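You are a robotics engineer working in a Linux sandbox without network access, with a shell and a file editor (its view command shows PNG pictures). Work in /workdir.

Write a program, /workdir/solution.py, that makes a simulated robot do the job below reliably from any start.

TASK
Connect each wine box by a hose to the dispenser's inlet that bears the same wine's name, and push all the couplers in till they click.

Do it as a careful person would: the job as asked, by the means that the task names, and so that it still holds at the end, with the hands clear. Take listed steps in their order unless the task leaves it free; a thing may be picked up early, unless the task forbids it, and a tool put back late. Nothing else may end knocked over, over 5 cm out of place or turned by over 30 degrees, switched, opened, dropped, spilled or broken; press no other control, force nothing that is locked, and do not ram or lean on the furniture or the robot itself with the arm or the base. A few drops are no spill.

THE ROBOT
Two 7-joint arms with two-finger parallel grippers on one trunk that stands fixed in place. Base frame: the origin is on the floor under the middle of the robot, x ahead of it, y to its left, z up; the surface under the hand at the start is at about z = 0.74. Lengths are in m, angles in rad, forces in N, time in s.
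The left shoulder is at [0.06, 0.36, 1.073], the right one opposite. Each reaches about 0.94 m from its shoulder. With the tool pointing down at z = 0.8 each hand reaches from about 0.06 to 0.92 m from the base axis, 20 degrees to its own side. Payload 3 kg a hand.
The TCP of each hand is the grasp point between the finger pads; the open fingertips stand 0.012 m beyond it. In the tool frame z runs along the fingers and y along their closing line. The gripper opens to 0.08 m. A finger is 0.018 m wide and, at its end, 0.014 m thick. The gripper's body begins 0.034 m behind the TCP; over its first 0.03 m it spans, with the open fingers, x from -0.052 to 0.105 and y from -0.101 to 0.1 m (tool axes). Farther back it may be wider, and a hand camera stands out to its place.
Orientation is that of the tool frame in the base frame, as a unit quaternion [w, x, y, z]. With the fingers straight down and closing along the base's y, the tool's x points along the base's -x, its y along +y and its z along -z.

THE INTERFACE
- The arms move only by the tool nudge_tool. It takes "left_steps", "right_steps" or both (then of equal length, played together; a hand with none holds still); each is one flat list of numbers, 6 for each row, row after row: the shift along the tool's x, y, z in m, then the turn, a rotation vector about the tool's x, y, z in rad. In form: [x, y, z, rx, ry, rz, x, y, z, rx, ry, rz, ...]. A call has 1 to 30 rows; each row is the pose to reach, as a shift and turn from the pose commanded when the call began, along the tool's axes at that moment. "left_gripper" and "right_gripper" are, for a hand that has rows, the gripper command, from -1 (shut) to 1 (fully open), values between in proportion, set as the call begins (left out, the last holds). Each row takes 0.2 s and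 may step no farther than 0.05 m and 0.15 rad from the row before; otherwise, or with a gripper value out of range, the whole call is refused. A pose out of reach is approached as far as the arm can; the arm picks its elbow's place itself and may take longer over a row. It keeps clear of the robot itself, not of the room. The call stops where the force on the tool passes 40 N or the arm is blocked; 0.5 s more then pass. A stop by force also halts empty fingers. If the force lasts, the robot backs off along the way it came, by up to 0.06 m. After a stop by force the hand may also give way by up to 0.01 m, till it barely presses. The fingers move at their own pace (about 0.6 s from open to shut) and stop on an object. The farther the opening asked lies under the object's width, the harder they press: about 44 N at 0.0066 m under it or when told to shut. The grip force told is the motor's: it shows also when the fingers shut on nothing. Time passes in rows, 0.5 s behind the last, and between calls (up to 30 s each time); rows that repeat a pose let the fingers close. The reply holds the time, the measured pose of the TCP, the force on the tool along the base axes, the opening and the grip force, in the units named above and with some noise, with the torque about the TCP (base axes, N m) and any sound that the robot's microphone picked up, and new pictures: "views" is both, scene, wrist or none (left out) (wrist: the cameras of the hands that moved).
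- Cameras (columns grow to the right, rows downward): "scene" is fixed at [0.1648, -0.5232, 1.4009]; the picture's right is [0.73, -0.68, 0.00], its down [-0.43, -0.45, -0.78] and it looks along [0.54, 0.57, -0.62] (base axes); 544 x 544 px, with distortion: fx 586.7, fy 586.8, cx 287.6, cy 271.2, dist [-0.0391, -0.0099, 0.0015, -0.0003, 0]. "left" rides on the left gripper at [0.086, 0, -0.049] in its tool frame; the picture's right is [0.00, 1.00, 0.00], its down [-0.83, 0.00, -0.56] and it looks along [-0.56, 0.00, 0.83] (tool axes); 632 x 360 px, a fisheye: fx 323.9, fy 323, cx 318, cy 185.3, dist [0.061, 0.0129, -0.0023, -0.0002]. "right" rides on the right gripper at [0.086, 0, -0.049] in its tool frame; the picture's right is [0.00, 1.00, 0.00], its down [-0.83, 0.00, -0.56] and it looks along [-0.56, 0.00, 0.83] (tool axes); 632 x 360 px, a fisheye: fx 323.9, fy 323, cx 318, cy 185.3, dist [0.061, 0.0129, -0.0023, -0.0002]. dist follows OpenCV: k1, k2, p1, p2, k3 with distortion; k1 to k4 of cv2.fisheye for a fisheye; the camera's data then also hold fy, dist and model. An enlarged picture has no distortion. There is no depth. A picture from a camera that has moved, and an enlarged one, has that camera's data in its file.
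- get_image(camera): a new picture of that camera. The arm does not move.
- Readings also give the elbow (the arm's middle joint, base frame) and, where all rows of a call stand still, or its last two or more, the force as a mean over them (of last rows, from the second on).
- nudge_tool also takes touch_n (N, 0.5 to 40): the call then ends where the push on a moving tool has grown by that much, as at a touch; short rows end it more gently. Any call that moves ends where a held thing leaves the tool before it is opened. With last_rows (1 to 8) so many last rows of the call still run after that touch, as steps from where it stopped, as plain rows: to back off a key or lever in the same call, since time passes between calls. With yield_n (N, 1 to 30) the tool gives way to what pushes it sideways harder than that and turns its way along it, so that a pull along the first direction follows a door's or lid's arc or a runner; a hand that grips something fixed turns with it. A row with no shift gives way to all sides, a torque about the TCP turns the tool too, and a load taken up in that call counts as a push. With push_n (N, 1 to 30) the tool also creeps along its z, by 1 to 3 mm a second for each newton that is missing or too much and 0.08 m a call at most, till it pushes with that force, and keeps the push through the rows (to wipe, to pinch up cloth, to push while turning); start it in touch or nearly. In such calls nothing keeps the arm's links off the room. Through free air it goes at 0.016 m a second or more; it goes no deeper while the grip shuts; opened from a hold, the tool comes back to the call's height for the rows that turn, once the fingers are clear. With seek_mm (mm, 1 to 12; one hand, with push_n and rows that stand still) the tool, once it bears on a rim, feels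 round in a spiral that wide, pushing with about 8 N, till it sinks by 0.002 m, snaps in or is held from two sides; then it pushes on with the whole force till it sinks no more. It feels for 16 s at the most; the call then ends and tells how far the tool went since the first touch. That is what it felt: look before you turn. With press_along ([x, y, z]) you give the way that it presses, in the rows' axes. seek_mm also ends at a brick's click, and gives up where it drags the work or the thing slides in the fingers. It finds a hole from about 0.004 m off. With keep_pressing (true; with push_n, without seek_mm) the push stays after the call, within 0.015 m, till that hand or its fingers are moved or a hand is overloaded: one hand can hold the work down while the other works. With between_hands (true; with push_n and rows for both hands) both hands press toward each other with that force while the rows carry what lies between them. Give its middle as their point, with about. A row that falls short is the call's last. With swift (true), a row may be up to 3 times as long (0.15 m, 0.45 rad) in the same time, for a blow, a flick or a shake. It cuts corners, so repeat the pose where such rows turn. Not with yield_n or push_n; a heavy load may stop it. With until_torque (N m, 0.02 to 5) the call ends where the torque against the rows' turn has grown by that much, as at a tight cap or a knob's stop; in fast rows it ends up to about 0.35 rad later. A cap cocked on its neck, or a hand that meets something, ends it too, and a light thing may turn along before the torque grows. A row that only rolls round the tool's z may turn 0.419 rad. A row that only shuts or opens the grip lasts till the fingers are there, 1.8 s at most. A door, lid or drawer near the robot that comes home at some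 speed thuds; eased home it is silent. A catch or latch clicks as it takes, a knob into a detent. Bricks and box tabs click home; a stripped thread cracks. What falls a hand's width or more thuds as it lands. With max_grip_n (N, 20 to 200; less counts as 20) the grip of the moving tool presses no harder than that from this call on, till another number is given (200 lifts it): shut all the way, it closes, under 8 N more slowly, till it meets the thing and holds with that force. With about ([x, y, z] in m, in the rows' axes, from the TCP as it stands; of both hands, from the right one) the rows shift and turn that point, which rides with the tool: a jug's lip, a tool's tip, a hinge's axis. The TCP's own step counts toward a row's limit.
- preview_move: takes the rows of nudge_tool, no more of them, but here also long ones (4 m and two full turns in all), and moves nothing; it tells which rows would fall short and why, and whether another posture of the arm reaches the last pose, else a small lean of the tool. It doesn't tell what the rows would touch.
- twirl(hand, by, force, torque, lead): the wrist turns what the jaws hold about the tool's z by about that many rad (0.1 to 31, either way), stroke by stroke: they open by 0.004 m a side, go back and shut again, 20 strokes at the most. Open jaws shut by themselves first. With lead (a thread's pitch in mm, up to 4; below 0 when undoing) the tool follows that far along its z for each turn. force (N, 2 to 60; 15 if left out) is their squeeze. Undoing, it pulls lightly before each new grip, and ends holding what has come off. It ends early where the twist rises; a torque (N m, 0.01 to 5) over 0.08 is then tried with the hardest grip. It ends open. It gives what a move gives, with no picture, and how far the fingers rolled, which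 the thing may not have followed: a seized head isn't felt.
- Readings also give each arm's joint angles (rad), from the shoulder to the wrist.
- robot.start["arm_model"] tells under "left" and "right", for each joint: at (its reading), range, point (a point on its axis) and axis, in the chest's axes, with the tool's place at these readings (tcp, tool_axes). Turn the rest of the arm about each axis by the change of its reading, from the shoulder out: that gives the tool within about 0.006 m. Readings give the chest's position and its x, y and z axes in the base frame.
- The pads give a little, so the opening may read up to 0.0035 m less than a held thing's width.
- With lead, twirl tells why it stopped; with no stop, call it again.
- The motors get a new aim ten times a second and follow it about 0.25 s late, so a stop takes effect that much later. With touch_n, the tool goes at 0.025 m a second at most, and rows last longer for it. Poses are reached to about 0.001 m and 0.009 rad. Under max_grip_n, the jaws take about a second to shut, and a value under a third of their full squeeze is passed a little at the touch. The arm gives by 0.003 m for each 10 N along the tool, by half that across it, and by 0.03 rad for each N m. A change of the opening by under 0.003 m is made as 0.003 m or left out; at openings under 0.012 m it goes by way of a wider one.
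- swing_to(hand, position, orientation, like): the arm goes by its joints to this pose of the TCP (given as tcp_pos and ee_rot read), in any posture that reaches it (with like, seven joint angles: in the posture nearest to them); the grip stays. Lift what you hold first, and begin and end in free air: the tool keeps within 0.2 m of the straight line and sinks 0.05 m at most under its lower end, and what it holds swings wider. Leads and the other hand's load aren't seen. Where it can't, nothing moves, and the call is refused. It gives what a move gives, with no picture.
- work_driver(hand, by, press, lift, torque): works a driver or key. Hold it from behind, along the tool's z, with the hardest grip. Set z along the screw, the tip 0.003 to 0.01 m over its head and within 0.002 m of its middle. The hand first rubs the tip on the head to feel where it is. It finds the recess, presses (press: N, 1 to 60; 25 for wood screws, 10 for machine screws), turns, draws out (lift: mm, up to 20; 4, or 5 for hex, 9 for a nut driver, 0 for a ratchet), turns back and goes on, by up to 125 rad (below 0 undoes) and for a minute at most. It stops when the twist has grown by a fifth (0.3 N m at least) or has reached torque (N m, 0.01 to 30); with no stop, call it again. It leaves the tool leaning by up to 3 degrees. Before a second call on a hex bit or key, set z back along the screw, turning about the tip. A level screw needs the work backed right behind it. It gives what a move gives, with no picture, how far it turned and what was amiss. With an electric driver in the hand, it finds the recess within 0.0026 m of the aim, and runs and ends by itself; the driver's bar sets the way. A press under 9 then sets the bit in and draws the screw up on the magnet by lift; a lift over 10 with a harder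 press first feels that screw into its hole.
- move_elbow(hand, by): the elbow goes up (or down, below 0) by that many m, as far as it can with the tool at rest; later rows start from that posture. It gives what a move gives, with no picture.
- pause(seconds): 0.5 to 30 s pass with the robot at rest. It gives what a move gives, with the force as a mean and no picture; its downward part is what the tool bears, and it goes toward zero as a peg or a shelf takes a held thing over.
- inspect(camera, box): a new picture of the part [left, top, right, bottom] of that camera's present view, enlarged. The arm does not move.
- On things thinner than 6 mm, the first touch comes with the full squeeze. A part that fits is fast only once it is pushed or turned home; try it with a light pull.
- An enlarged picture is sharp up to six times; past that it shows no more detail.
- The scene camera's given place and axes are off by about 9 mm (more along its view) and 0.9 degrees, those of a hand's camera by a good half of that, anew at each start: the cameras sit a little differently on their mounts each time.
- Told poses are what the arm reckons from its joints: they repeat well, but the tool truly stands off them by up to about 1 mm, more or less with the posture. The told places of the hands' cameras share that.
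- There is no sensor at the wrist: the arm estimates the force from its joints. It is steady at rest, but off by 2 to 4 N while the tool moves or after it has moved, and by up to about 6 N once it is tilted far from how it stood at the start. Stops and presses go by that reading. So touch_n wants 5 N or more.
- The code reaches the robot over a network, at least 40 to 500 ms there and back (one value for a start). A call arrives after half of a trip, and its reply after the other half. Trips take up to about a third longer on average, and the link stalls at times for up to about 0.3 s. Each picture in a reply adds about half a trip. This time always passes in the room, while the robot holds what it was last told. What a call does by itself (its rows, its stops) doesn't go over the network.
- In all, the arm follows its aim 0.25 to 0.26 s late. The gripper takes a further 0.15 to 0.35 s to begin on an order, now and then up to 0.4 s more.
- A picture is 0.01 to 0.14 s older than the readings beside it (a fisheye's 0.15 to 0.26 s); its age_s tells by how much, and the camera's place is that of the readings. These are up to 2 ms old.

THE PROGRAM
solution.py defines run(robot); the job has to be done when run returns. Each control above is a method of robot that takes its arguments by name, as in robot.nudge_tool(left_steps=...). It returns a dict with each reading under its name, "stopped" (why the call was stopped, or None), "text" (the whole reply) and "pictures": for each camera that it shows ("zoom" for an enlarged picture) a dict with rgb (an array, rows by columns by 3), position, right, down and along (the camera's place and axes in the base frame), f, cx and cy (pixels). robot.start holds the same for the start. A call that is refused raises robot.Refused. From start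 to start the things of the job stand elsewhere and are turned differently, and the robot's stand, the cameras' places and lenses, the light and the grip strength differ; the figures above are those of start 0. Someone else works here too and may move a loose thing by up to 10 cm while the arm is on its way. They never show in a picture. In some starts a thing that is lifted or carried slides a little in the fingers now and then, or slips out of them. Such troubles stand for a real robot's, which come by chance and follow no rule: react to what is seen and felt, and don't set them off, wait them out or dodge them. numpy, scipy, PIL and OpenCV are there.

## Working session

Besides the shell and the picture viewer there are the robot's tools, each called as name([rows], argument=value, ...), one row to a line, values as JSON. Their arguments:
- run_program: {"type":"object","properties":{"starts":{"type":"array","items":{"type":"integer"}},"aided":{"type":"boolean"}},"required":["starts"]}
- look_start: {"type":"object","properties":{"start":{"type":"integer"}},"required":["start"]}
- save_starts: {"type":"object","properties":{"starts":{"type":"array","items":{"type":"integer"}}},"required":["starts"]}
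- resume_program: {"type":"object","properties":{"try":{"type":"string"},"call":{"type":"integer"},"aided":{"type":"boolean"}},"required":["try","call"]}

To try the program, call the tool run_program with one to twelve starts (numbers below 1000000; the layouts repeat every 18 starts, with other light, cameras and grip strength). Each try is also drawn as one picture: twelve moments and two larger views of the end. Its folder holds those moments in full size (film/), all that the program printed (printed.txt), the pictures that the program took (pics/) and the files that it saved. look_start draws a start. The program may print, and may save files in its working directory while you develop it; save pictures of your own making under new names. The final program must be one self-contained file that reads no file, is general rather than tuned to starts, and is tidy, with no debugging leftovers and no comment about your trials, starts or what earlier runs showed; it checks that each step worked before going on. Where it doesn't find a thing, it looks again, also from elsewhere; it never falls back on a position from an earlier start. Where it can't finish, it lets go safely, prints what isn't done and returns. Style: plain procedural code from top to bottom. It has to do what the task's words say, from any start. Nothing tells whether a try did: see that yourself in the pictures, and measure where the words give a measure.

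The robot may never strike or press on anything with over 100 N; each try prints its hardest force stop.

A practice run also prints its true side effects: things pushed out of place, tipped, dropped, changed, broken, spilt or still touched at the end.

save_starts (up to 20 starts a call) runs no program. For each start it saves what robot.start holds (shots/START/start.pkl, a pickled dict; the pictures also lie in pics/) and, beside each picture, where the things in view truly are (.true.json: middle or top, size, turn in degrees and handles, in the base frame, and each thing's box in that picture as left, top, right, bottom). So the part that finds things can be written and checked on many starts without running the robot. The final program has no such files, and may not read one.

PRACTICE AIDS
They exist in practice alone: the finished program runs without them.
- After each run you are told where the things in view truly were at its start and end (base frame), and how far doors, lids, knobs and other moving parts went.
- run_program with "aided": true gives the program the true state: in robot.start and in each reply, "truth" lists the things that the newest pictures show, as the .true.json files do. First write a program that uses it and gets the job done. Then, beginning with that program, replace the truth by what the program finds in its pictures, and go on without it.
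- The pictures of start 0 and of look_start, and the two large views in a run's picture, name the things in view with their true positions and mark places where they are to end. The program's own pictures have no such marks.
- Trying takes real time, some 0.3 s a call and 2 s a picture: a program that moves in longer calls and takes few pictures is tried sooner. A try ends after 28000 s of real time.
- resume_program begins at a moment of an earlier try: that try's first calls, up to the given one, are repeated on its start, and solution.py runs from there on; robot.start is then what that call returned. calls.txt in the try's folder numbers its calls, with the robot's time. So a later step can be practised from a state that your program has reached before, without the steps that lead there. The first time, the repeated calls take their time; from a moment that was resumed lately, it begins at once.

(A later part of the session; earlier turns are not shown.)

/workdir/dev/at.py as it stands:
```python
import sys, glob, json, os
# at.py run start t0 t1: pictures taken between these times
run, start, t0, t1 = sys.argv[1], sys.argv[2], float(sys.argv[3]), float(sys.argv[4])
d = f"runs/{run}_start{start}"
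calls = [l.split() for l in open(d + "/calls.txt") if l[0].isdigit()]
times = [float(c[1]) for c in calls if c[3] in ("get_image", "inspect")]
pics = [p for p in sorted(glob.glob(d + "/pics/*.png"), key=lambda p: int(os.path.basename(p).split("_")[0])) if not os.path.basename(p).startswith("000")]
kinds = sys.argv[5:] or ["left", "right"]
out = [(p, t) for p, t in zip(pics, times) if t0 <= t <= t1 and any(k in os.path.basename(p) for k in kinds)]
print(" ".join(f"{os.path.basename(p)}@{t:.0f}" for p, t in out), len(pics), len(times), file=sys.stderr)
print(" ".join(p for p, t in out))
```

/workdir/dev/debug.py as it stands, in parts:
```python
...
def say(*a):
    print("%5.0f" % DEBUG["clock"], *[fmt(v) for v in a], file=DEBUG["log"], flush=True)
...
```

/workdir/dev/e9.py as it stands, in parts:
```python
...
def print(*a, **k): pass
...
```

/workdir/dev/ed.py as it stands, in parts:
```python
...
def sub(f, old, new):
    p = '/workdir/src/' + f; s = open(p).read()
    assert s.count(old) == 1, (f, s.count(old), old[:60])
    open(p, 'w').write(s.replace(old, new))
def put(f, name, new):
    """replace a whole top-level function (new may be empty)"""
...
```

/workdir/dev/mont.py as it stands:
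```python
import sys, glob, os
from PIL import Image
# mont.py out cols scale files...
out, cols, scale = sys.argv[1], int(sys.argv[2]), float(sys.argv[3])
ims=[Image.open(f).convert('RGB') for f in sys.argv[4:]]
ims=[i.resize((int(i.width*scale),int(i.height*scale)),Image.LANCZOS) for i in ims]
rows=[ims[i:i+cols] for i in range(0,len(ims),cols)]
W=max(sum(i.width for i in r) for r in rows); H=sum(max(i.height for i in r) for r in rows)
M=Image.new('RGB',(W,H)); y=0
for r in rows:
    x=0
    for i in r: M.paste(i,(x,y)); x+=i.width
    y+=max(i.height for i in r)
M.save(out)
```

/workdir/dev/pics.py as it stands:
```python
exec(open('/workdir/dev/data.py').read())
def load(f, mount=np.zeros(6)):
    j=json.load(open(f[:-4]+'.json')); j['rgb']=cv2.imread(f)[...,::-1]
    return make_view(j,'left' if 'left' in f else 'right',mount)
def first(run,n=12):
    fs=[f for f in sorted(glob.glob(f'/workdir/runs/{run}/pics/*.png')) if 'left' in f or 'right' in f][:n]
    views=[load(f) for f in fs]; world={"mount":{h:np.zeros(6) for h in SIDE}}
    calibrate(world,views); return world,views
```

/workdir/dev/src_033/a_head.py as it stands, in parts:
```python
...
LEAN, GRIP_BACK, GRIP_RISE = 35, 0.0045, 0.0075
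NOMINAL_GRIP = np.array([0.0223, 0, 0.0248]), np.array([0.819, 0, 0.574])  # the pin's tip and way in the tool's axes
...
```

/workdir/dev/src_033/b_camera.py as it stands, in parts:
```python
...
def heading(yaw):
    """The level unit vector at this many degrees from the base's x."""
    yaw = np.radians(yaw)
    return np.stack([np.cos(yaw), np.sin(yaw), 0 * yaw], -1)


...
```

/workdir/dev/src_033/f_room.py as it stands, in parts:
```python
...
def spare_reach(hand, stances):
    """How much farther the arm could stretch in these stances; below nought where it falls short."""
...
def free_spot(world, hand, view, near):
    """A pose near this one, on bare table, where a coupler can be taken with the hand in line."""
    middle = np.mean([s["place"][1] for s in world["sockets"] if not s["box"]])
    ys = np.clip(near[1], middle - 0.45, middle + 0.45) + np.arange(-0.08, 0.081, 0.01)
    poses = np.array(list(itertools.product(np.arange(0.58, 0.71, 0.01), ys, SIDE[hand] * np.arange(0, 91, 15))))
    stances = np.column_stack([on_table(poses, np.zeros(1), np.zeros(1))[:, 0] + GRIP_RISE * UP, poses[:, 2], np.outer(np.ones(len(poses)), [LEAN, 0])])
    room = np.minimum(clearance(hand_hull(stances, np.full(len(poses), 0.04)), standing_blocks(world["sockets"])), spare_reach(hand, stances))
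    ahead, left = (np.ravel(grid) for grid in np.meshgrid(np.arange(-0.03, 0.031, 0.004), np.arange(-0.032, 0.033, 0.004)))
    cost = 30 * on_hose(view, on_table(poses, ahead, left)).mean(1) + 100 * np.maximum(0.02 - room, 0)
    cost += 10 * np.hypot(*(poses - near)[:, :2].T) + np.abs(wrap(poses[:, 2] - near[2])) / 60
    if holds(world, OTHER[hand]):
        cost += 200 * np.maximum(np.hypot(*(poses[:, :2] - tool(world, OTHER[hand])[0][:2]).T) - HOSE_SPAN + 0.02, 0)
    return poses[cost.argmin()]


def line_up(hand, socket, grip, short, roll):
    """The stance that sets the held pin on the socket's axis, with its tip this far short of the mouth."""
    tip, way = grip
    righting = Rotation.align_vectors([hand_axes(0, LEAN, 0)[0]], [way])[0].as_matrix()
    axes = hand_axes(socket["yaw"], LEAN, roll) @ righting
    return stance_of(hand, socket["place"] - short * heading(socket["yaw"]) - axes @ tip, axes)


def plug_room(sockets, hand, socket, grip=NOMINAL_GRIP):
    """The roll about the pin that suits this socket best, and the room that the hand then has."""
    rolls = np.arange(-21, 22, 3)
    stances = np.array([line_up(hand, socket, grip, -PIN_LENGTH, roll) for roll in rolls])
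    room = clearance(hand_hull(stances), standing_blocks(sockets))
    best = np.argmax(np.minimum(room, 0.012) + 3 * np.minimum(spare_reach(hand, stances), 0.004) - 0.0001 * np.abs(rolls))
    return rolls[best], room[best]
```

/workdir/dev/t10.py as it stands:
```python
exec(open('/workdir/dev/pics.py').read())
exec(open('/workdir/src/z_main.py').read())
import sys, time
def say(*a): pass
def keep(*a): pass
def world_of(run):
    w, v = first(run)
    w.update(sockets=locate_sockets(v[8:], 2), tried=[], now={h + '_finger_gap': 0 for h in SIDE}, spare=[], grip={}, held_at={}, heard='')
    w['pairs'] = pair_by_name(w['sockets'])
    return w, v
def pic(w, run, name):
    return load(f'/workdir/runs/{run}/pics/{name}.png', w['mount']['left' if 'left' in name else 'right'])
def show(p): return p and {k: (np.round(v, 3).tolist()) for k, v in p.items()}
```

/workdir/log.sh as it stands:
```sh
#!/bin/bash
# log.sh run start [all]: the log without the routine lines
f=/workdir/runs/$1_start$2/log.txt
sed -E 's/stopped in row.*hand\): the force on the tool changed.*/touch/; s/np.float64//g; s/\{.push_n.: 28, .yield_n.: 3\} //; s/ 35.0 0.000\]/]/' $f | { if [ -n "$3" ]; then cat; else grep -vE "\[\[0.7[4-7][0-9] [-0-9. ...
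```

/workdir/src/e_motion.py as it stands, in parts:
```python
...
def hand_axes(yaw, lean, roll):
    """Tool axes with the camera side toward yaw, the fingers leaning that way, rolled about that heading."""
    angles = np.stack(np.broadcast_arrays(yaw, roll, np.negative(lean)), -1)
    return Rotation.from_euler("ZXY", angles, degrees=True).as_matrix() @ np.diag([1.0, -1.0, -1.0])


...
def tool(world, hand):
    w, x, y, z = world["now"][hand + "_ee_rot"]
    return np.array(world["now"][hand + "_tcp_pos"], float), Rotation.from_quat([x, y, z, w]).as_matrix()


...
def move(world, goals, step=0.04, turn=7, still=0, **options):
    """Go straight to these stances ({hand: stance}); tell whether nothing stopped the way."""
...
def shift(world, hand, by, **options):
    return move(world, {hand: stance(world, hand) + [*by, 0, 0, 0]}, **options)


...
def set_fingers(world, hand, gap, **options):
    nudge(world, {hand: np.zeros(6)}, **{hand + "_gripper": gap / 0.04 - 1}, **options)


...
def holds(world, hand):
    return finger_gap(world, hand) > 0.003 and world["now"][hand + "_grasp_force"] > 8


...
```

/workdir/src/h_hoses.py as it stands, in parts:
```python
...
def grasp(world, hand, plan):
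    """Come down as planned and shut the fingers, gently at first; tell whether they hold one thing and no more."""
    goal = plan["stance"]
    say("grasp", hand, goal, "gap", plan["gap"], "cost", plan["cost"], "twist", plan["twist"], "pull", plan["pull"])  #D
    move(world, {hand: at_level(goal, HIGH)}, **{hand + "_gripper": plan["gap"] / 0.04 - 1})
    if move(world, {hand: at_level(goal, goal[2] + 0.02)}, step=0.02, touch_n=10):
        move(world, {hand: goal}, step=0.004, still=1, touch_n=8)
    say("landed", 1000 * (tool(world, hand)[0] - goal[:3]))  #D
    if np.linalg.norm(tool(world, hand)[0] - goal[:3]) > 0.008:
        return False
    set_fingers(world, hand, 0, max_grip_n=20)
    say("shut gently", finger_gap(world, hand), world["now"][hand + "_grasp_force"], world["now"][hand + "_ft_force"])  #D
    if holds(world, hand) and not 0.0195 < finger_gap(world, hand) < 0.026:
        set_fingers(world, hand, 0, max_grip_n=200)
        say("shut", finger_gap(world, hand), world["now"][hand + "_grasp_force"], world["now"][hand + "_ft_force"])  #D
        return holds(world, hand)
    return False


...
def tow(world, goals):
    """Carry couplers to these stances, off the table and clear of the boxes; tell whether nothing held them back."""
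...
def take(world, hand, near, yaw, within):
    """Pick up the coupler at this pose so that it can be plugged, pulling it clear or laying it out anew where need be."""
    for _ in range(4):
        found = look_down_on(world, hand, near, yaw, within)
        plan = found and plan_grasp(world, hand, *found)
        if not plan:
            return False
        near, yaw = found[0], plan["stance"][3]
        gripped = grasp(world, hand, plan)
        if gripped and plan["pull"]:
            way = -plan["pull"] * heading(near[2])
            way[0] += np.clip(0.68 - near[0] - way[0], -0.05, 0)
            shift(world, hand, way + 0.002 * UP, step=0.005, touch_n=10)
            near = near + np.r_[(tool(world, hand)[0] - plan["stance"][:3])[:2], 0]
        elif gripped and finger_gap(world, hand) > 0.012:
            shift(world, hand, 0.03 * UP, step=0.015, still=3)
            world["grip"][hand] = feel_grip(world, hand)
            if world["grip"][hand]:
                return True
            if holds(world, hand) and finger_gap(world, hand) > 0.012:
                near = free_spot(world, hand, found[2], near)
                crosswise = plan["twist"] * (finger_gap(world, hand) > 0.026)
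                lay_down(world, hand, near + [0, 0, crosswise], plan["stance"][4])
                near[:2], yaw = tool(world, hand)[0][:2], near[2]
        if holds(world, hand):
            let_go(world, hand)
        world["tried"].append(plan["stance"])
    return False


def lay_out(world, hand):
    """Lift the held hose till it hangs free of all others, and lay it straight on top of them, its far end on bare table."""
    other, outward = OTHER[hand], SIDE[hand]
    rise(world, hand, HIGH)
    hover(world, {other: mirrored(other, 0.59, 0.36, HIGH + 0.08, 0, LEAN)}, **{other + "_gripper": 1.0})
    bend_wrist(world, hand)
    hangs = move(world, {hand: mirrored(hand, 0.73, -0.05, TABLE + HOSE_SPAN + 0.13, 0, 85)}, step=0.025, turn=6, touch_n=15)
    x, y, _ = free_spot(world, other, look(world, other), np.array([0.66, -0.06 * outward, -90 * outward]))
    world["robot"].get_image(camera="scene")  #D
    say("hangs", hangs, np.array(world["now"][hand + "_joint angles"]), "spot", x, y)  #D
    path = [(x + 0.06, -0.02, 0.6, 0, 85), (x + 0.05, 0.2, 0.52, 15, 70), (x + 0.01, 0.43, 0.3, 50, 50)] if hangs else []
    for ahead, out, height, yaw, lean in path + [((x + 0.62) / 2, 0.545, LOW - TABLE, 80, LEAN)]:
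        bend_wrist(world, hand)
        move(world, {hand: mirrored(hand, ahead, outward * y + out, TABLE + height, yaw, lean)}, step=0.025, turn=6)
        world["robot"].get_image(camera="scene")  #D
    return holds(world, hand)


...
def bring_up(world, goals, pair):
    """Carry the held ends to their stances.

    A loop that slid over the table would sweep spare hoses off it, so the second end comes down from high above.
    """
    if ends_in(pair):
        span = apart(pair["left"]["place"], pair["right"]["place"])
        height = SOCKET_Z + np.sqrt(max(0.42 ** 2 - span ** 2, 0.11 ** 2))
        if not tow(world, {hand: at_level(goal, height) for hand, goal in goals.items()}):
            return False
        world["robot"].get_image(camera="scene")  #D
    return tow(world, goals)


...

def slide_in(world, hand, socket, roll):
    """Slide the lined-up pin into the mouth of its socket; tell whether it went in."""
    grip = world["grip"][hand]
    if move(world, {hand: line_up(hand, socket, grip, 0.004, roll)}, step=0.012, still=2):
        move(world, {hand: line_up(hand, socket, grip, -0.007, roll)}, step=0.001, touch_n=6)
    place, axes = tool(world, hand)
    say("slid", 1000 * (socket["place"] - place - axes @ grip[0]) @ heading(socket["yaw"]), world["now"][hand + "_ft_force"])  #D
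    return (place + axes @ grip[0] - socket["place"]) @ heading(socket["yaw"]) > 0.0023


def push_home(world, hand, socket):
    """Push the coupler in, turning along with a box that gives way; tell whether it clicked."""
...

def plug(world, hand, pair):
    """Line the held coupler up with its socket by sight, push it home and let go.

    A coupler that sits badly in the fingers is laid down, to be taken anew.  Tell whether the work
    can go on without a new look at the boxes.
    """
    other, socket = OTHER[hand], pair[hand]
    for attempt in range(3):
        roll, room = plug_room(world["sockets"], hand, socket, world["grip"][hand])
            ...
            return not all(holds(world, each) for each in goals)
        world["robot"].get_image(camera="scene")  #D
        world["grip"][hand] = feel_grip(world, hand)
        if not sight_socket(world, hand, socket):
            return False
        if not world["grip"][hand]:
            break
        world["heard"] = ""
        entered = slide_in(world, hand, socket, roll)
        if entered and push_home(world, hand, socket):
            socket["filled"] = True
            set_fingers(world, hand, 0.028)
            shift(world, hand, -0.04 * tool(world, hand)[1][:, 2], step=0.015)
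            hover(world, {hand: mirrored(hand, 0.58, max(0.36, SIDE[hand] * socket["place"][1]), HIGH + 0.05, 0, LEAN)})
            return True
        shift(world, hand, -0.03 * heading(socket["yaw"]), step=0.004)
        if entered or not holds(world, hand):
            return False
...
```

run_program(starts=[128,134])

```text
start 128: the program ran to its end; ended at 726 s after 312 calls; force stops 0; side effects: none; picture: runs/036_start128/film.png
truly, at the start (base frame, m): wine hose middle [0.631, -0.181, 0.746]; hose coupler middle [0.768, 0.066, 0.749], turned -48.0 degrees; hose coupler middle [0.625, -0.463, 0.749], turned 16.0 degrees; wine hose middle [0.717, 0.085, 0.744]; hose coupler middle [0.695, 0.38, 0.749], turned 4.0 degrees; hose coupler middle [0.74, -0.21, 0.749], turned 4.0 degrees; wine hose middle [0.671, -0.136, 0.746]; hose coupler middle [0.639, 0.159, 0.749], turned 5.0 degrees; hose coupler middle [0.688, -0.432, 0.749], turned -2.0 degrees; wine hose middle [0.627, -0.015, 0.745]; hose coupler middle [0.646, 0.277, 0.749], turned 5.0 degrees; hose coupler middle [0.524, -0.284, 0.749], turned -39.0 degrees; rose wine box middle [0.868, -0.274, 0.807], turned -89.0 degrees; white wine box middle [0.84, 0.317, 0.807], turned -75.0 degrees; tawny wine box middle [0.868, -0.402, 0.807], turned -86.0 degrees; red wine box middle [0.875, 0.18, 0.807], turned -90.0 degrees
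truly, at the end (base frame, m): wine hose middle [0.65, 0.104, 0.771]; hose coupler middle [0.772, 0.302, 0.79], turned -80.0 degrees; hose coupler middle [0.776, -0.085, 0.79], turned 90.0 degrees; wine hose middle [0.635, -0.144, 0.762]; hose coupler middle [0.776, -0.015, 0.79], turned -86.0 degrees; hose coupler middle [0.777, -0.273, 0.79], turned 94.0 degrees; wine hose middle [0.63, -0.285, 0.767]; hose coupler middle [0.776, -0.155, 0.79], turned -94.0 degrees; hose coupler middle [0.774, -0.408, 0.79], turned -86.0 degrees; wine hose middle [0.627, 0.11, 0.762]; hose coupler middle [0.777, 0.18, 0.79], turned -86.0 degrees; hose coupler middle [0.776, 0.055, 0.79], turned 92.0 degrees; red wine box middle [0.876, 0.18, 0.807], turned -90.0 degrees; rose wine box middle [0.876, -0.273, 0.807], turned -90.0 degrees; white wine box middle [0.868, 0.32, 0.807], turned -80.0 degrees; tawny wine box middle [0.873, -0.402, 0.807], turned -86.0 degrees
Done: every box is connected to its inlet, and each coupler has clicked.

start 134: the program ran to its end; ended at 780 s after 335 calls; force stops 0; side effects: none; picture: runs/036_start134/film.png
truly, at the start (base frame, m): wine hose middle [0.613, -0.056, 0.744]; hose coupler middle [0.579, 0.239, 0.749], turned 7.0 degrees; hose coupler middle [0.65, -0.35, 0.749], turned 8.0 degrees; wine hose middle [0.645, 0.142, 0.744]; hose coupler middle [0.641, 0.438, 0.749], turned 0.0 degrees; hose coupler middle [0.674, -0.153, 0.749], turned 12.0 degrees; wine hose middle [0.72, -0.015, 0.745]; hose coupler middle [0.678, 0.276, 0.749], turned 18.0 degrees; hose coupler middle [0.726, -0.31, 0.749], turned 1.0 degrees; wine hose middle [0.74, 0.099, 0.745]; hose coupler middle [0.742, 0.396, 0.749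], turned 1.0 degrees; hose coupler middle [0.75, -0.196, 0.749], turned 4.0 degrees; red wine box middle [0.853, 0.265, 0.807], turned -90.0 degrees; white wine box middle [0.875, 0.41, 0.807], turned -90.0 degrees; tawny wine box middle [0.847, -0.311, 0.807], turned -90.0 degrees; rose wine box middle [0.875, -0.18, 0.807], turned -90.0 degrees
truly, at the end (base frame, m): wine hose middle [0.633, -0.176, 0.764]; hose coupler middle [0.776, -0.055, 0.79], turned -86.0 degrees; hose coupler middle [0.777, -0.311, 0.79], turned 91.0 degrees; wine hose middle [0.659, 0.214, 0.772]; hose coupler middle [0.778, 0.41, 0.79], turned -94.0 degrees; hose coupler middle [0.776, 0.015, 0.79], turned 90.0 degrees; wine hose middle [0.628, 0.2, 0.762]; hose coupler middle [0.777, 0.265, 0.79], turned -89.0 degrees; hose coupler middle [0.776, 0.154, 0.79], turned 110.0 degrees; wine hose middle [0.635, -0.056, 0.763]; hose coupler middle [0.776, 0.085, 0.79], turned -87.0 degrees; hose coupler middle [0.777, -0.18, 0.79], turned 93.0 degrees; rose wine box middle [0.876, -0.18, 0.807], turned -90.0 degrees; red wine box middle [0.876, 0.265, 0.807], turned -90.0 degrees; tawny wine box middle [0.876, -0.31, 0.807], turned -90.0 degrees; white wine box middle [0.876, 0.41, 0.807], turned -90.0 degrees
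Done: every box is connected to its inlet, and each coupler has clicked.
```

```bash
cd /workdir && ./log.sh 036 128 | cut -c1-125; echo; ./log.sh 036 134 | cut -c1-125
```

```text
   60 === pair [0.180 0.054]
   60 offers [(8.0 l [65 28]) (8.4 r [52 -28]) (10.8 l [69 38]) (11.7 r [74 -21]) (15.3 r [69 -43]) (16.8 r [63 -47]) (17.7 l
   66 grasp left [0.646 0.271 0.756 95.0] gap 0.027 cost 0.270 twist 0.000 pull 0
   77 shut gently 0.017 17.6 [-3.0 1.7 -0.600]
   78 shut 0.017 30.6 [-2.9 1.6 -0.400]
  110 hangs True [-0.152 0.639 1.3 1.2 -2.0 1.0 -1.8] spot 0.670 -0.110
  126 drawn to [0.630 0.459] moved [[0.676 -0.114 -82.0]] length [0.576] (0.270 0) [-2.1 1.0 -0.600]
  130 grasp right [0.675 -0.110 0.756 -81.0] gap 0.027 cost 0.270 twist 0.000 pull 0
  141 shut gently 0.017 17.3 [1.0 0.600 0.000]
  142 shut 0.017 30.6 [1.0 0.600 0.300]
  144 grip right tip [31.7 -0.981 -7.8] way [-0.449 -3.0] match 0.535 free 17.6 gap 16.8
  157 grip right tip [31.5 -1.8 -7.6] way [-0.820 -2.9] match 0.595 free 17.4 gap 16.8
  227 === pair [-0.016 -0.276]
  227 offers [(9.0 l [69 38]) (10.2 r [74 -21]) (10.6 r [67 -44]) (10.6 r [62 -46]) (13.2 l [60 15]) (20.3 l [77 6])]
  233 grasp left [0.690 0.374 0.756 58.0] gap 0.045 cost 2.0 twist -35.0 pull 0
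  244 shut gently 0.017 17.9 [-2.2 0.400 0.700]
  245 shut 0.017 31.2 [-1.5 0.500 0.200]
  279 hangs True [-0.161 0.639 1.3 1.2 -2.0 1.0 -1.8] spot 0.660 -0.060
  295 drawn to [0.625 0.510] moved [[0.665 -0.057 -75.0]] length [0.568] (0.270 0) [-2.6 2.2 0.200]
  299 grasp right [0.663 -0.052 0.756 -75.0] gap 0.027 cost 0.270 twist 0.000 pull 0
  309 shut gently 0.017 18.5 [0.900 0.700 -0.700]
  311 shut 0.017 30.8 [0.900 0.800 -0.700]
  312 grip right tip [30.7 -0.671 -10.1] way [-0.467 -9.9] match 0.529 free 17.2 gap 16.8
  340 grip left tip [41.8 0.013 -6.8] way [0.232 1.2] match 0.524 free 27.5 gap 16.6
  381 grip right tip [30.1 -1.1 -10.2] way [-0.542 -9.9] match 0.571 free 16.6 gap 16.8
  402 === pair [-0.156 -0.408]
  402 offers [(1.8 r [67 -44]) (4.4 l [59 15]) (5.7 r [61 -46]) (5.8 l [66 12])]
  408 grasp right [0.669 -0.430 0.756 -73.0] gap 0.027 cost 0.270 twist 0.000 pull 0
  419 shut gently 0.017 17.3 [0.700 0.800 -1.2]
  420 shut 0.017 31.0 [0.700 0.800 -1.2]
  456 hangs True [-0.173 0.672 1.4 1.2 -2.0 1.0 -1.8] spot 0.600 0.070
  474 drawn to [0.620 -0.525] moved [[0.582 0.053 86.0]] length [0.579] (1.3 0) [1.0 2.5 -2.1]
  478 grasp left [0.582 0.049 0.756 86.0] gap 0.027 cost 1.3 twist 0.000 pull 0
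  489 shut gently 0.017 17.8 [-1.4 3.3 -0.100]
  490 shut 0.017 31.3 [-1.4 3.4 -0.100]
  492 grip left tip [31.2 0.242 -7.7] way [0.500 -3.6] match 0.545 free 17.1 gap 16.8
  508 grip left tip [31.2 0.134 -8.1] way [0.625 -3.7] match 0.484 free 17.1 gap 16.8
  559 push short -17.7 [4.0 33.9 0.105] [-26.0 2.0 -2.8] heard: snap
  571 === pair [0.304 -0.086]
  571 offers [(1.5 r [61 -46]) (1.6 l [66 12])]
  577 grasp right [0.610 -0.455 0.756 -82.0] gap 0.027 cost 0.270 twist 0.000 pull 0
  588 shut gently 0.017 17.9 [1.0 0.600 1.1]
  589 shut 0.017 31.3 [0.600 0.600 0.700]
  625 hangs True [-0.176 0.688 1.4 1.2 -2.0 1.0 -1.8] spot 0.610 0.070
  641 drawn to [0.620 -0.500] moved [[0.610 0.064 69.0]] length [0.564] (1.2 0) [0.800 2.7 -2.1]
  644 grasp left [0.609 0.059 0.756 70.0] gap 0.027 cost 1.2 twist 0.000 pull 0
  655 shut gently 0.017 18.1 [-0.300 1.0 1.3]
  656 shut 0.017 30.8 [-0.300 1.1 1.3]
  658 grip left tip [31.3 -0.123 -8.3] way [0.161 -3.3] match 0.563 free 17.3 gap 16.8
  708 grip left tip [31.1 -0.380 -7.8] way [0.497 -3.3] match 0.542 free 17.0 gap 16.8
  718 push short -15.9 [9.9 37.7 0.000] [-26.4 -2.0 1.7] heard: snap

   66 === pair [0.265 0.154]
   66 offers [(6.3 l [68 28]) (7.4 r [73 -31]) (7.8 l [74 40]) (11.2 r [75 -19]) (12.9 l [58 24]) (12.9 r [65 -35]) (19.2 l [
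   74 grasp left [0.680 0.270 0.756 93.0] gap 0.034 cost 0.873 twist -15.0 pull 0
   86 shut gently 0.017 19.2 [0.400 -1.5 0.600]
   86 shut 0.017 40.6 [0.300 -1.6 0.600]
  119 hangs True [-0.145 0.625 1.3 1.2 -2.0 0.991 -1.8] spot 0.580 -0.120
  137 drawn to [0.614 0.450] moved [[0.567 -0.099 -67.0]] length [0.551] (0.270 0) [-0.800 -2.1 0.000]
  141 grasp right [0.567 -0.096 0.756 -67.0] gap 0.027 cost 0.270 twist 0.000 pull 0
  152 shut gently 0.017 19.6 [0.600 0.900 2.3]
  154 shut 0.017 39.8 [0.500 0.600 2.3]
  226 grip left tip [31.7 -0.493 -4.7] way [0.055 6.8] match 0.555 free 17.3 gap 16.3
  249 === pair [0.084 -0.181]
  249 offers [(5.6 r [70 -19]) (7.8 l [74 40]) (8.2 r [65 -35]) (10.9 l [58 24]) (12.4 l [64 44]) (15.2 r [67 -15])]
  256 grasp right [0.693 -0.188 0.756 -67.0] gap 0.045 cost 1.7 twist 25.0 pull 0
  268 shut gently 0.017 18.1 [-1.5 0.400 2.0]
  269 shut 0.017 40.1 [-1.4 0.500 1.9]
  300 hangs True [-0.129 0.590 1.2 1.2 -1.9 0.967 -1.8] spot 0.700 0.060
  318 drawn to [0.644 -0.511] moved [[0.704 0.050 64.0]] length [0.564] (0.451 0) [1.7 0.900 2.4]
  321 grasp left [0.701 0.045 0.756 58.0] gap 0.034 cost 0.368 twist -5.0 pull 0
  333 shut gently 0.017 18.7 [-0.100 -1.5 0.700]
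  334 shut 0.017 40.0 [0.000 -1.6 0.700]
  393 grip right tip [36.1 -0.347 -4.7] way [-0.642 4.9] match 0.629 free 21.7 gap 16.3
  417 === pair [-0.055 -0.311]
  417 offers [(1.0 r [65 -35]) (3.6 l [58 24]) (6.4 l [64 44]) (16.9 r [65 -16])]
  424 grasp right [0.649 -0.344 0.756 -82.0] gap 0.027 cost 0.270 twist 0.000 pull 0
  436 shut gently 0.017 18.8 [-1.6 -0.200 3.4]
  437 shut 0.017 40.2 [-1.7 -0.300 3.3]
  471 hangs True [-0.140 0.628 1.3 1.2 -2.0 0.993 -1.8] spot 0.580 0.070
  489 drawn to [0.616 -0.499] moved [[0.562 0.071 82.0]] length [0.573] (0.270 0) [-0.200 0.600 1.6]
  493 grasp left [0.561 0.066 0.756 81.0] gap 0.027 cost 0.345 twist 0.000 pull 0
  505 shut gently 0.017 17.9 [-0.400 -0.900 4.2]
  506 shut 0.016 39.5 [0.000 -1.4 1.5]
  566 grip right tip [31.0 -0.221 -7.4] way [-0.587 1.0] match 0.593 free 16.7 gap 16.5
  588 === pair [0.409 0.015]
  588 offers [(0.200 l [64 44]) (2.9 r [64 -15])]
  594 grasp left [0.641 0.432 0.756 90.0] gap 0.027 cost 0.270 twist 0.000 pull 0
  606 shut gently 0.017 17.9 [-1.3 0.100 -0.600]
  607 shut 0.016 39.6 [-1.3 0.200 -0.700]
  644 hangs True [-0.147 0.648 1.3 1.2 -2.0 1.0 -1.8] spot 0.620 -0.110
  662 drawn to [0.620 0.460] moved [[0.634 -0.106 -68.0]] length [0.566] (0.270 0) [-0.700 -2.9 0.300]
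  667 grasp right [0.633 -0.102 0.756 -68.0] gap 0.027 cost 0.270 twist 0.000 pull 0
  679 shut gently 0.017 18.3 [-0.300 -0.500 3.4]
  680 shut 0.017 39.7 [-0.300 -0.700 3.4]
  682 grip right tip [29.9 0.571 -9.5] way [0.541 -10.0] match 0.574 free 16.3 gap 17.1
  695 grip right tip [27.9 0.046 -17.4] way [0.252 -13.5] match 0.505 free 16.3 gap 17.1
  706 grip right tip [29.3 0.606 -10.1] way [-0.045 -10.1] match 0.589 free 15.8 gap 16.9
  716 grip right tip [30.5 0.422 -9.1] way [0.203 -10.2] match 0.614 free 16.8 gap 16.9
  746 grip left tip [33.2 -0.302 -5.3] way [0.138 7.0] match 0.592 free 18.7 gap 16.3
  756 grip left tip [32.9 -0.487 -2.6] way [-0.241 11.4] match 0.556 free 18.6 gap 16.3
```

```bash
cd /workdir && awk '$1>=680 && $1<=770' runs/036_start134/log.txt | cut -c1-170; python3 dev/mont.py /tmp/m.png 5 0.72 $(python3 dev/at.py 036 134 470 486 scene 2>/dev/null) $(python3 dev/at.py 036 134 640 660 scene 2>/dev/null) $(python3 dev/at.py 036 134 685 760 scene 2>/dev/null | cut -d' ' -f1-5)
```

```text
  680 shut 0.017 39.7 [-0.300 -0.700 3.4]
  682 grip right tip [29.9 0.571 -9.5] way [0.541 -10.0] match 0.574 free 16.3 gap 17.1
  682 plug right [0.790 0.015 0.790] roll 0 room 0.007
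  695 grip right tip [27.9 0.046 -17.4] way [0.252 -13.5] match 0.505 free 16.3 gap 17.1
  695 socket [0.790 0.015 0.791] 0.041 by [-0.677 0.164 1.4] 0.041 sharp 0.589
  702    ! right [[0.758 0.016 0.802 -0.246 48.7 -0.266]] stopped in row 8 (right hand): the force on the tool changed by as muc [] []
  702 slid 0.145 [0.200 -3.6 3.1]
  704 plug right [0.790 0.015 0.791] roll 0 room 0.012
  706 grip right tip [29.3 0.606 -10.1] way [-0.045 -10.1] match 0.589 free 15.8 gap 16.9
  706 socket [0.789 0.015 0.792] -0.044 by [-0.265 -0.089 0.298] -0.085 sharp 0.600
  713    ! right [[0.759 0.014 0.795 0.017 45.4 -0.256]] stopped in row 8 (right hand): the force on the tool changed by as muc [] []
  713 slid -0.613 [-2.8 -0.500 2.5]
  715 plug right [0.789 0.015 0.792] roll 0 room 0.009
  716 grip right tip [30.5 0.422 -9.1] way [0.203 -10.2] match 0.614 free 16.8 gap 16.9
  716 socket [0.790 0.015 0.792] 0.040 by [0.189 0.088 -0.074] 0.084 sharp 0.594
  724    ! right [[0.762 0.015 0.795 0.044 45.0 0.106]] stopped in row 11 (right hand): the force on the tool changed by as mu [] []
  724 slid -4.3 [-1.9 -3.1 3.5]
  727    ! right [[0.772 0.015 0.795 -0.642 44.6 -0.357]]  [heard: snap] []
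  727 push short -13.6 [-0.642 44.6 -0.357] [-27.9 -4.4 4.4] heard: snap
  735 plug left [0.790 0.409 0.790] roll 0 room 0.021
  746 grip left tip [33.2 -0.302 -5.3] way [0.138 7.0] match 0.592 free 18.7 gap 16.3
  746 socket [0.790 0.409 0.790] 0.047 by [0.183 0.240 -0.122] 0.047 sharp 0.650
  752    ! left [[0.758 0.410 0.800 -0.222 28.2 0.056]] stopped in row 8 (left hand): the force on the tool changed by as much [] []
  752 slid 0.307 [0.600 -0.800 -0.700]
  754 plug left [0.790 0.409 0.790] roll 0 room 0.015
  756 grip left tip [32.9 -0.487 -2.6] way [-0.241 11.4] match 0.556 free 18.6 gap 16.3
  756 socket [0.790 0.409 0.790] -0.010 by [-0.190 -0.221 -0.129] -0.057 sharp 0.729
  764    ! left [[0.764 0.410 0.799 0.224 23.5 -0.047]] stopped in row 12 (left hand): the force on the tool changed by as muc [] []
  764 slid -5.6 [4.6 -0.100 1.9]
  767    ! left [[0.772 0.410 0.799 -0.020 22.8 1.1]]  [heard: snap] []
  767 push short -14.0 [-0.020 22.8 1.1] [-28.4 -0.800 4.0] heard: snap
```

View /tmp/m.png

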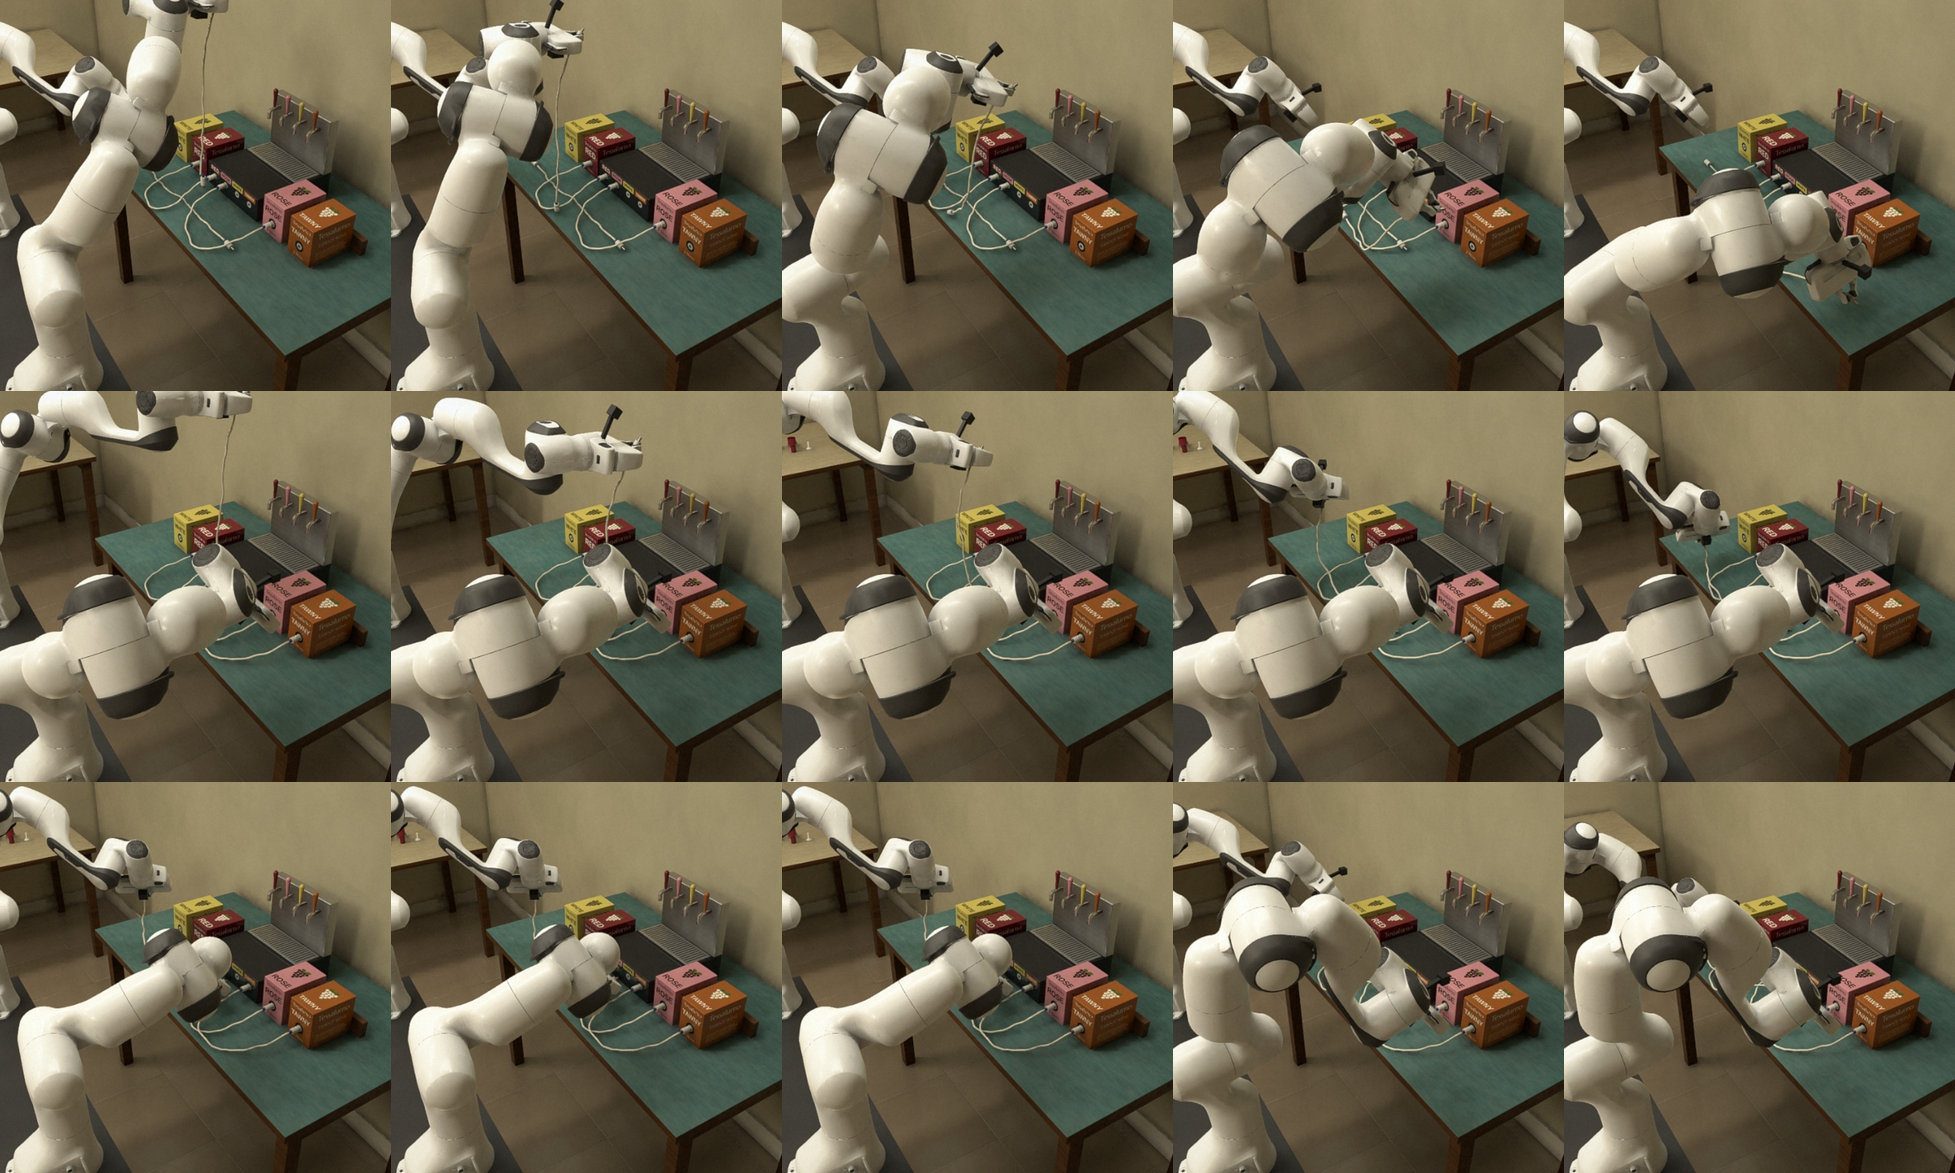

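```bash
cd /workdir && grep -E "grip left" runs/036_start128/log.txt | cut -c1-110; python3 - <<'E'
import re,glob,numpy as np
rows=[]
for f in sorted(glob.glob('/workdir/runs/03[0-6]_start*/log.txt')):
    last={}
    for l in open(f):
        m=re.match(r'\s*(\d+) grip (\w+) tip \[(.*?)\] way \[(.*?)\] match (\S+)',l)
        if m:
            h=m[2]; v=np.array([*map(float,m[3].split()),*map(float,m[4].split()),float(m[5])])
            prev=last.get(h); last[h]=v; cur=(f.split('/')[-2],m[1],h,prev,v)
        elif ' grasp ' in l: last.pop(l.split()[2],None)
        elif ' slid ' in l:
            rows.append((*cur,float(l.split()[2])))
print(len(rows), sum(r[-1]>-2.3 for r in rows))
np.set_printoptions(precision=2,suppress=True,linewidth=150)
for r in rows:
    if r[3] is not None and (r[-1]>-2.3 or np.abs(r[4]-r[3])[:3].max()>2.0): print(r[0],r[1],r[2][0],r[3],r[4],r[5])
E
```

```text
   80 grip left tip [31.2 0.371 -6.7] way [0.788 -0.325] match 0.580 free 17.0 gap 16.8
  206 grip left tip [31.2 -0.011 -6.4] way [0.608 0.226] match 0.515 free 16.9 gap 16.8
  247 grip left tip [41.8 -0.374 -7.2] way [0.014 0.643] match 0.537 free 27.5 gap 16.6
  340 grip left tip [41.8 0.013 -6.8] way [0.232 1.2] match 0.524 free 27.5 gap 16.6
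  492 grip left tip [31.2 0.242 -7.7] way [0.500 -3.6] match 0.545 free 17.1 gap 16.8
  508 grip left tip [31.2 0.134 -8.1] way [0.625 -3.7] match 0.484 free 17.1 gap 16.8
  658 grip left tip [31.3 -0.123 -8.3] way [0.161 -3.3] match 0.563 free 17.3 gap 16.8
  708 grip left tip [31.1 -0.380 -7.8] way [0.497 -3.3] match 0.542 free 17.0 gap 16.8
238 14
030_start123 176 l [40.9  -0.51 -7.5  -1.5   0.6   0.56] [41.1   0.32 -6.9   0.16  0.9   0.52] -0.489
030_start123 185 l [41.1   0.32 -6.9   0.16  0.9   0.52] [41.   -0.08 -4.4  -0.09  5.6   0.54] -4.4
030_start124 370 r [32.6  -0.15 -8.5   0.57  0.44  0.42] [33.4  -0.89 -8.6  -0.2   0.72  0.56] -1.7
031_start123 175 l [43.4  -0.37 -9.2  -1.3  -3.5   0.49] [43.6   0.12 -3.6   0.22  7.1   0.49] -0.451
031_start125 242 l [31.7  -0.79 -7.7   0.23  0.99  0.63] [31.9  -0.55 -7.5   0.43  1.2   0.54] -2.1
032_start121 293 l [32.3  -1.3  -5.6  -0.9   0.36  0.55] [32.1  -0.82 -5.9  -0.1   0.33  0.6 ] -1.5
032_start123 454 r [31.8  -0.31 -7.5   0.1   0.19  0.41] [31.5  -1.4  -3.2  -0.59  8.7   0.46] -4.4
033_start126 152 r [32.2   1.1  -8.4   0.89 -0.43  0.57] [32.9  -0.19 -4.2  -0.01  7.2   0.61] -4.1
033_start126 201 l [ 39.    -0.08 -10.6   -0.1    1.2    0.63] [38.9   0.09 -8.1   0.68  5.1   0.56] -3.6
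033_start127 472 r [ 43.    -2.9  -13.9   -3.    -6.8    0.65] [ 43.1   -0.81 -12.5    0.07  -4.9    0.59] -3.9
033_start128 456 l [ 32.7    4.1  -14.5    7.6    0.82   0.6 ] [ 33.     2.7  -10.5    5.4    8.     0.54] -5.5
033_start130 614 r [30.7  -1.3  -6.9  -0.88 -0.    0.5 ] [29.9  -1.4  -7.1   0.21  0.18  0.5 ] -1.6
033_start132 531 r [32.3  -0.62 -7.5  -0.65 -0.12  0.46] [32.7  -1.3  -4.6  -0.64  4.7   0.51] -4.2
033_start133 180 r [30.    0.39 -8.4   0.64 -0.86  0.52] [29.6  -0.57 -8.2  -0.11 -1.1   0.47] -2.1
033_start133 782 r [30.6  -0.22 -9.1   0.17 -7.3   0.47] [ 28.8   -1.3  -12.3   -1.7  -13.     0.41] 0.224
033_start133 793 r [ 28.8   -1.3  -12.3   -1.7  -13.     0.41] [30.2  -0.71 -9.2  -0.16 -7.3   0.49] -4.7
033_start134 207 l [30.1  -1.3  -9.2  -0.65  0.71  0.56] [30.   -0.33 -5.1  -0.16  7.9   0.5 ] -2.8
033_start134 810 r [31.2  -0.68 -8.3  -1.2   0.87  0.63] [31.7  -0.28 -2.7  -0.68 10.9   0.62] -1.8
033_start139 385 r [32.5   0.26 -8.2   0.19 -0.03  0.48] [32.2  -0.75 -6.   -0.59  3.8   0.57] -1.9
033_start139 397 r [32.2  -0.75 -6.   -0.59  3.8   0.57] [32.4  -1.2  -5.9  -0.7   3.8   0.56] -1.5
033_start139 560 r [31.7   0.17 -6.9   0.27  0.14  0.51] [32.1  -0.65 -4.7  -0.    4.1   0.52] -4.1
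033_start140 370 r [31.8  -1.6  -9.9   0.59  0.55  0.49] [31.7  -2.2  -7.4  -0.78  4.6   0.59] -4.8
033_start140 642 l [32.5  -1.1  -2.5  -0.4   9.6   0.56] [32.   -0.36 -0.16  0.08 14.1   0.61] -3.2
036_start134 226 l [31.3  -0.78 -8.5  -0.2   0.8   0.6 ] [31.7  -0.49 -4.7   0.06  6.8   0.56] -3.8
036_start134 393 r [35.9   0.27 -7.2   0.22  0.88  0.63] [36.1  -0.35 -4.7  -0.64  4.9   0.63] -4.2
036_start134 695 r [ 29.9    0.57  -9.5    0.54 -10.     0.57] [ 27.9    0.05 -17.4    0.25 -13.5    0.51] 0.145
036_start134 706 r [ 27.9    0.05 -17.4    0.25 -13.5    0.51] [ 29.3    0.61 -10.1   -0.04 -10.1    0.59] -0.613
036_start134 746 l [32.8  -0.93 -8.9  -0.02  0.63  0.64] [33.2  -0.3  -5.3   0.14  7.    0.59] 0.307
036_start134 756 l [33.2  -0.3  -5.3   0.14  7.    0.59] [32.9  -0.49 -2.6  -0.24 11.4   0.56] -5.6
```

```bash
cd /workdir && python3 - <<'E'
exec(open('/workdir/dev/t10.py').read())
for st in ([0.767,-0.155,0.805,-5.6,26.7,-6.0],[0.769,-0.155,0.806,-5.6,26.8,-6.1]):
    print(spare_reach('left', np.array(st)))
for y in (-0.10,-0.13,-0.155,-0.17):
    s=dict(place=np.array([0.79,y,0.79]),yaw=0)
    for pitch in (-10,0,8,14):
        way = hand_axes(0,LEAN,0).T @ np.array([np.cos(np.radians(pitch)),0,np.sin(np.radians(pitch))])
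        g=(NOMINAL_GRIP[0]+0.028*(way-NOMINAL_GRIP[1]), way)
        print(y,pitch,[round(1000*float(spare_reach('left', line_up('left',s,g,-0.013,r)))) for r in (-21,-12,-6,0,6,12,21)])
E
```

```text
-0.006140309087211859
-0.007258298578636024
-0.1 -10 [46, 43, 40, 35, 29, 22, 11]
-0.1 0 [42, 36, 31, 24, 16, 8, -7]
-0.1 8 [35, 27, 19, 11, 2, -8, -25]
-0.1 14 [27, 17, 9, -1, -11, -22, -40]
-0.13 -10 [30, 26, 22, 17, 11, 4, -8]
-0.13 0 [26, 19, 13, 6, -2, -11, -26]
-0.13 8 [19, 10, 2, -6, -16, -27, -44]
-0.13 14 [11, 0, -8, -18, -29, -40, -59]
-0.155 -10 [16, 12, 8, 2, -5, -12, -24]
-0.155 0 [12, 5, -1, -9, -18, -27, -43]
-0.155 8 [5, -5, -13, -22, -32, -43, -60]
-0.155 14 [-3, -14, -23, -33, -44, -56, -75]
-0.17 -10 [7, 3, -2, -7, -14, -22, -35]
-0.17 0 [3, -4, -11, -18, -27, -37, -53]
-0.17 8 [-4, -14, -22, -31, -41, -52, -71]
-0.17 14 [-12, -23, -32, -42, -54, -66, -85]
```

```bash
cd /workdir && python3 - <<'E'
exec(open('dev/ed.py').read())
put('h_hoses.py','slide_in','''
def slide_in(world, hand, socket):
    """Line the pin up and slide it into the mouth of its socket; tell whether it went in."""
    grip = world["grip"][hand]
    roll, _ = plug_room(world["sockets"], hand, socket, grip)
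    if move(world, {hand: line_up(hand, socket, grip, 0.004, roll)}, step=0.012, still=2):
        move(world, {hand: line_up(hand, socket, grip, -0.007, roll)}, step=0.001, touch_n=6)
    place, axes = tool(world, hand)
    say("slid", 1000 * (socket["place"] - place - axes @ grip[0]) @ heading(socket["yaw"]), world["now"][hand + "_ft_force"], "roll", roll)  #D
    return (place + axes @ grip[0] - socket["place"]) @ heading(socket["yaw"]) > 0.0023
''')
sub('h_hoses.py','''def plug(world, hand, pair):''','''def push_anew(world, hand, socket):
    """Take a fresh grip on a coupler that sticks in its socket, and push once more; tell whether it clicked."""
    say("push anew", hand)  #D
    set_fingers(world, hand, 0.028)
    shift(world, hand, -0.006 * heading(socket["yaw"]), step=0.004)
    roll, _ = plug_room(world["sockets"], hand, socket)
    move(world, {hand: line_up(hand, socket, NOMINAL_GRIP, -0.006, roll)}, step=0.004, turn=3, touch_n=10)
    set_fingers(world, hand, 0)
    world["grip"][hand] = NOMINAL_GRIP
    return holds(world, hand) and push_home(world, hand, socket)


def plug(world, hand, pair):''')
sub('h_hoses.py','''        entered = slide_in(world, hand, socket, roll)
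        if entered and push_home(world, hand, socket):''','''        entered = slide_in(world, hand, socket)
        if entered and (push_home(world, hand, socket) or push_anew(world, hand, socket)):''')
sub('f_room.py','np.arange(0.58, 0.71, 0.01)','np.arange(0.605, 0.71, 0.01)')
sub('h_hoses.py','''        world["robot"].get_image(camera="scene")  #D
    return holds(world, hand)
''','''    return holds(world, hand)
''')
sub('h_hoses.py','''        world["robot"].get_image(camera="scene")  #D
    return tow(world, goals)''','''    return tow(world, goals)''')
sub('h_hoses.py','''        world["robot"].get_image(camera="scene")  #D
        world["grip"][hand] = feel_grip''','''        world["grip"][hand] = feel_grip''')
E
sed -i 's/(plug|socket|landed|slid|ease)/(plug|socket|landed|slid -[3-9]|ease|shut gently 0.01[67]|shut 0.01[67])/' log.sh; ./build.sh dev
```

```text
1267 solution.py
```

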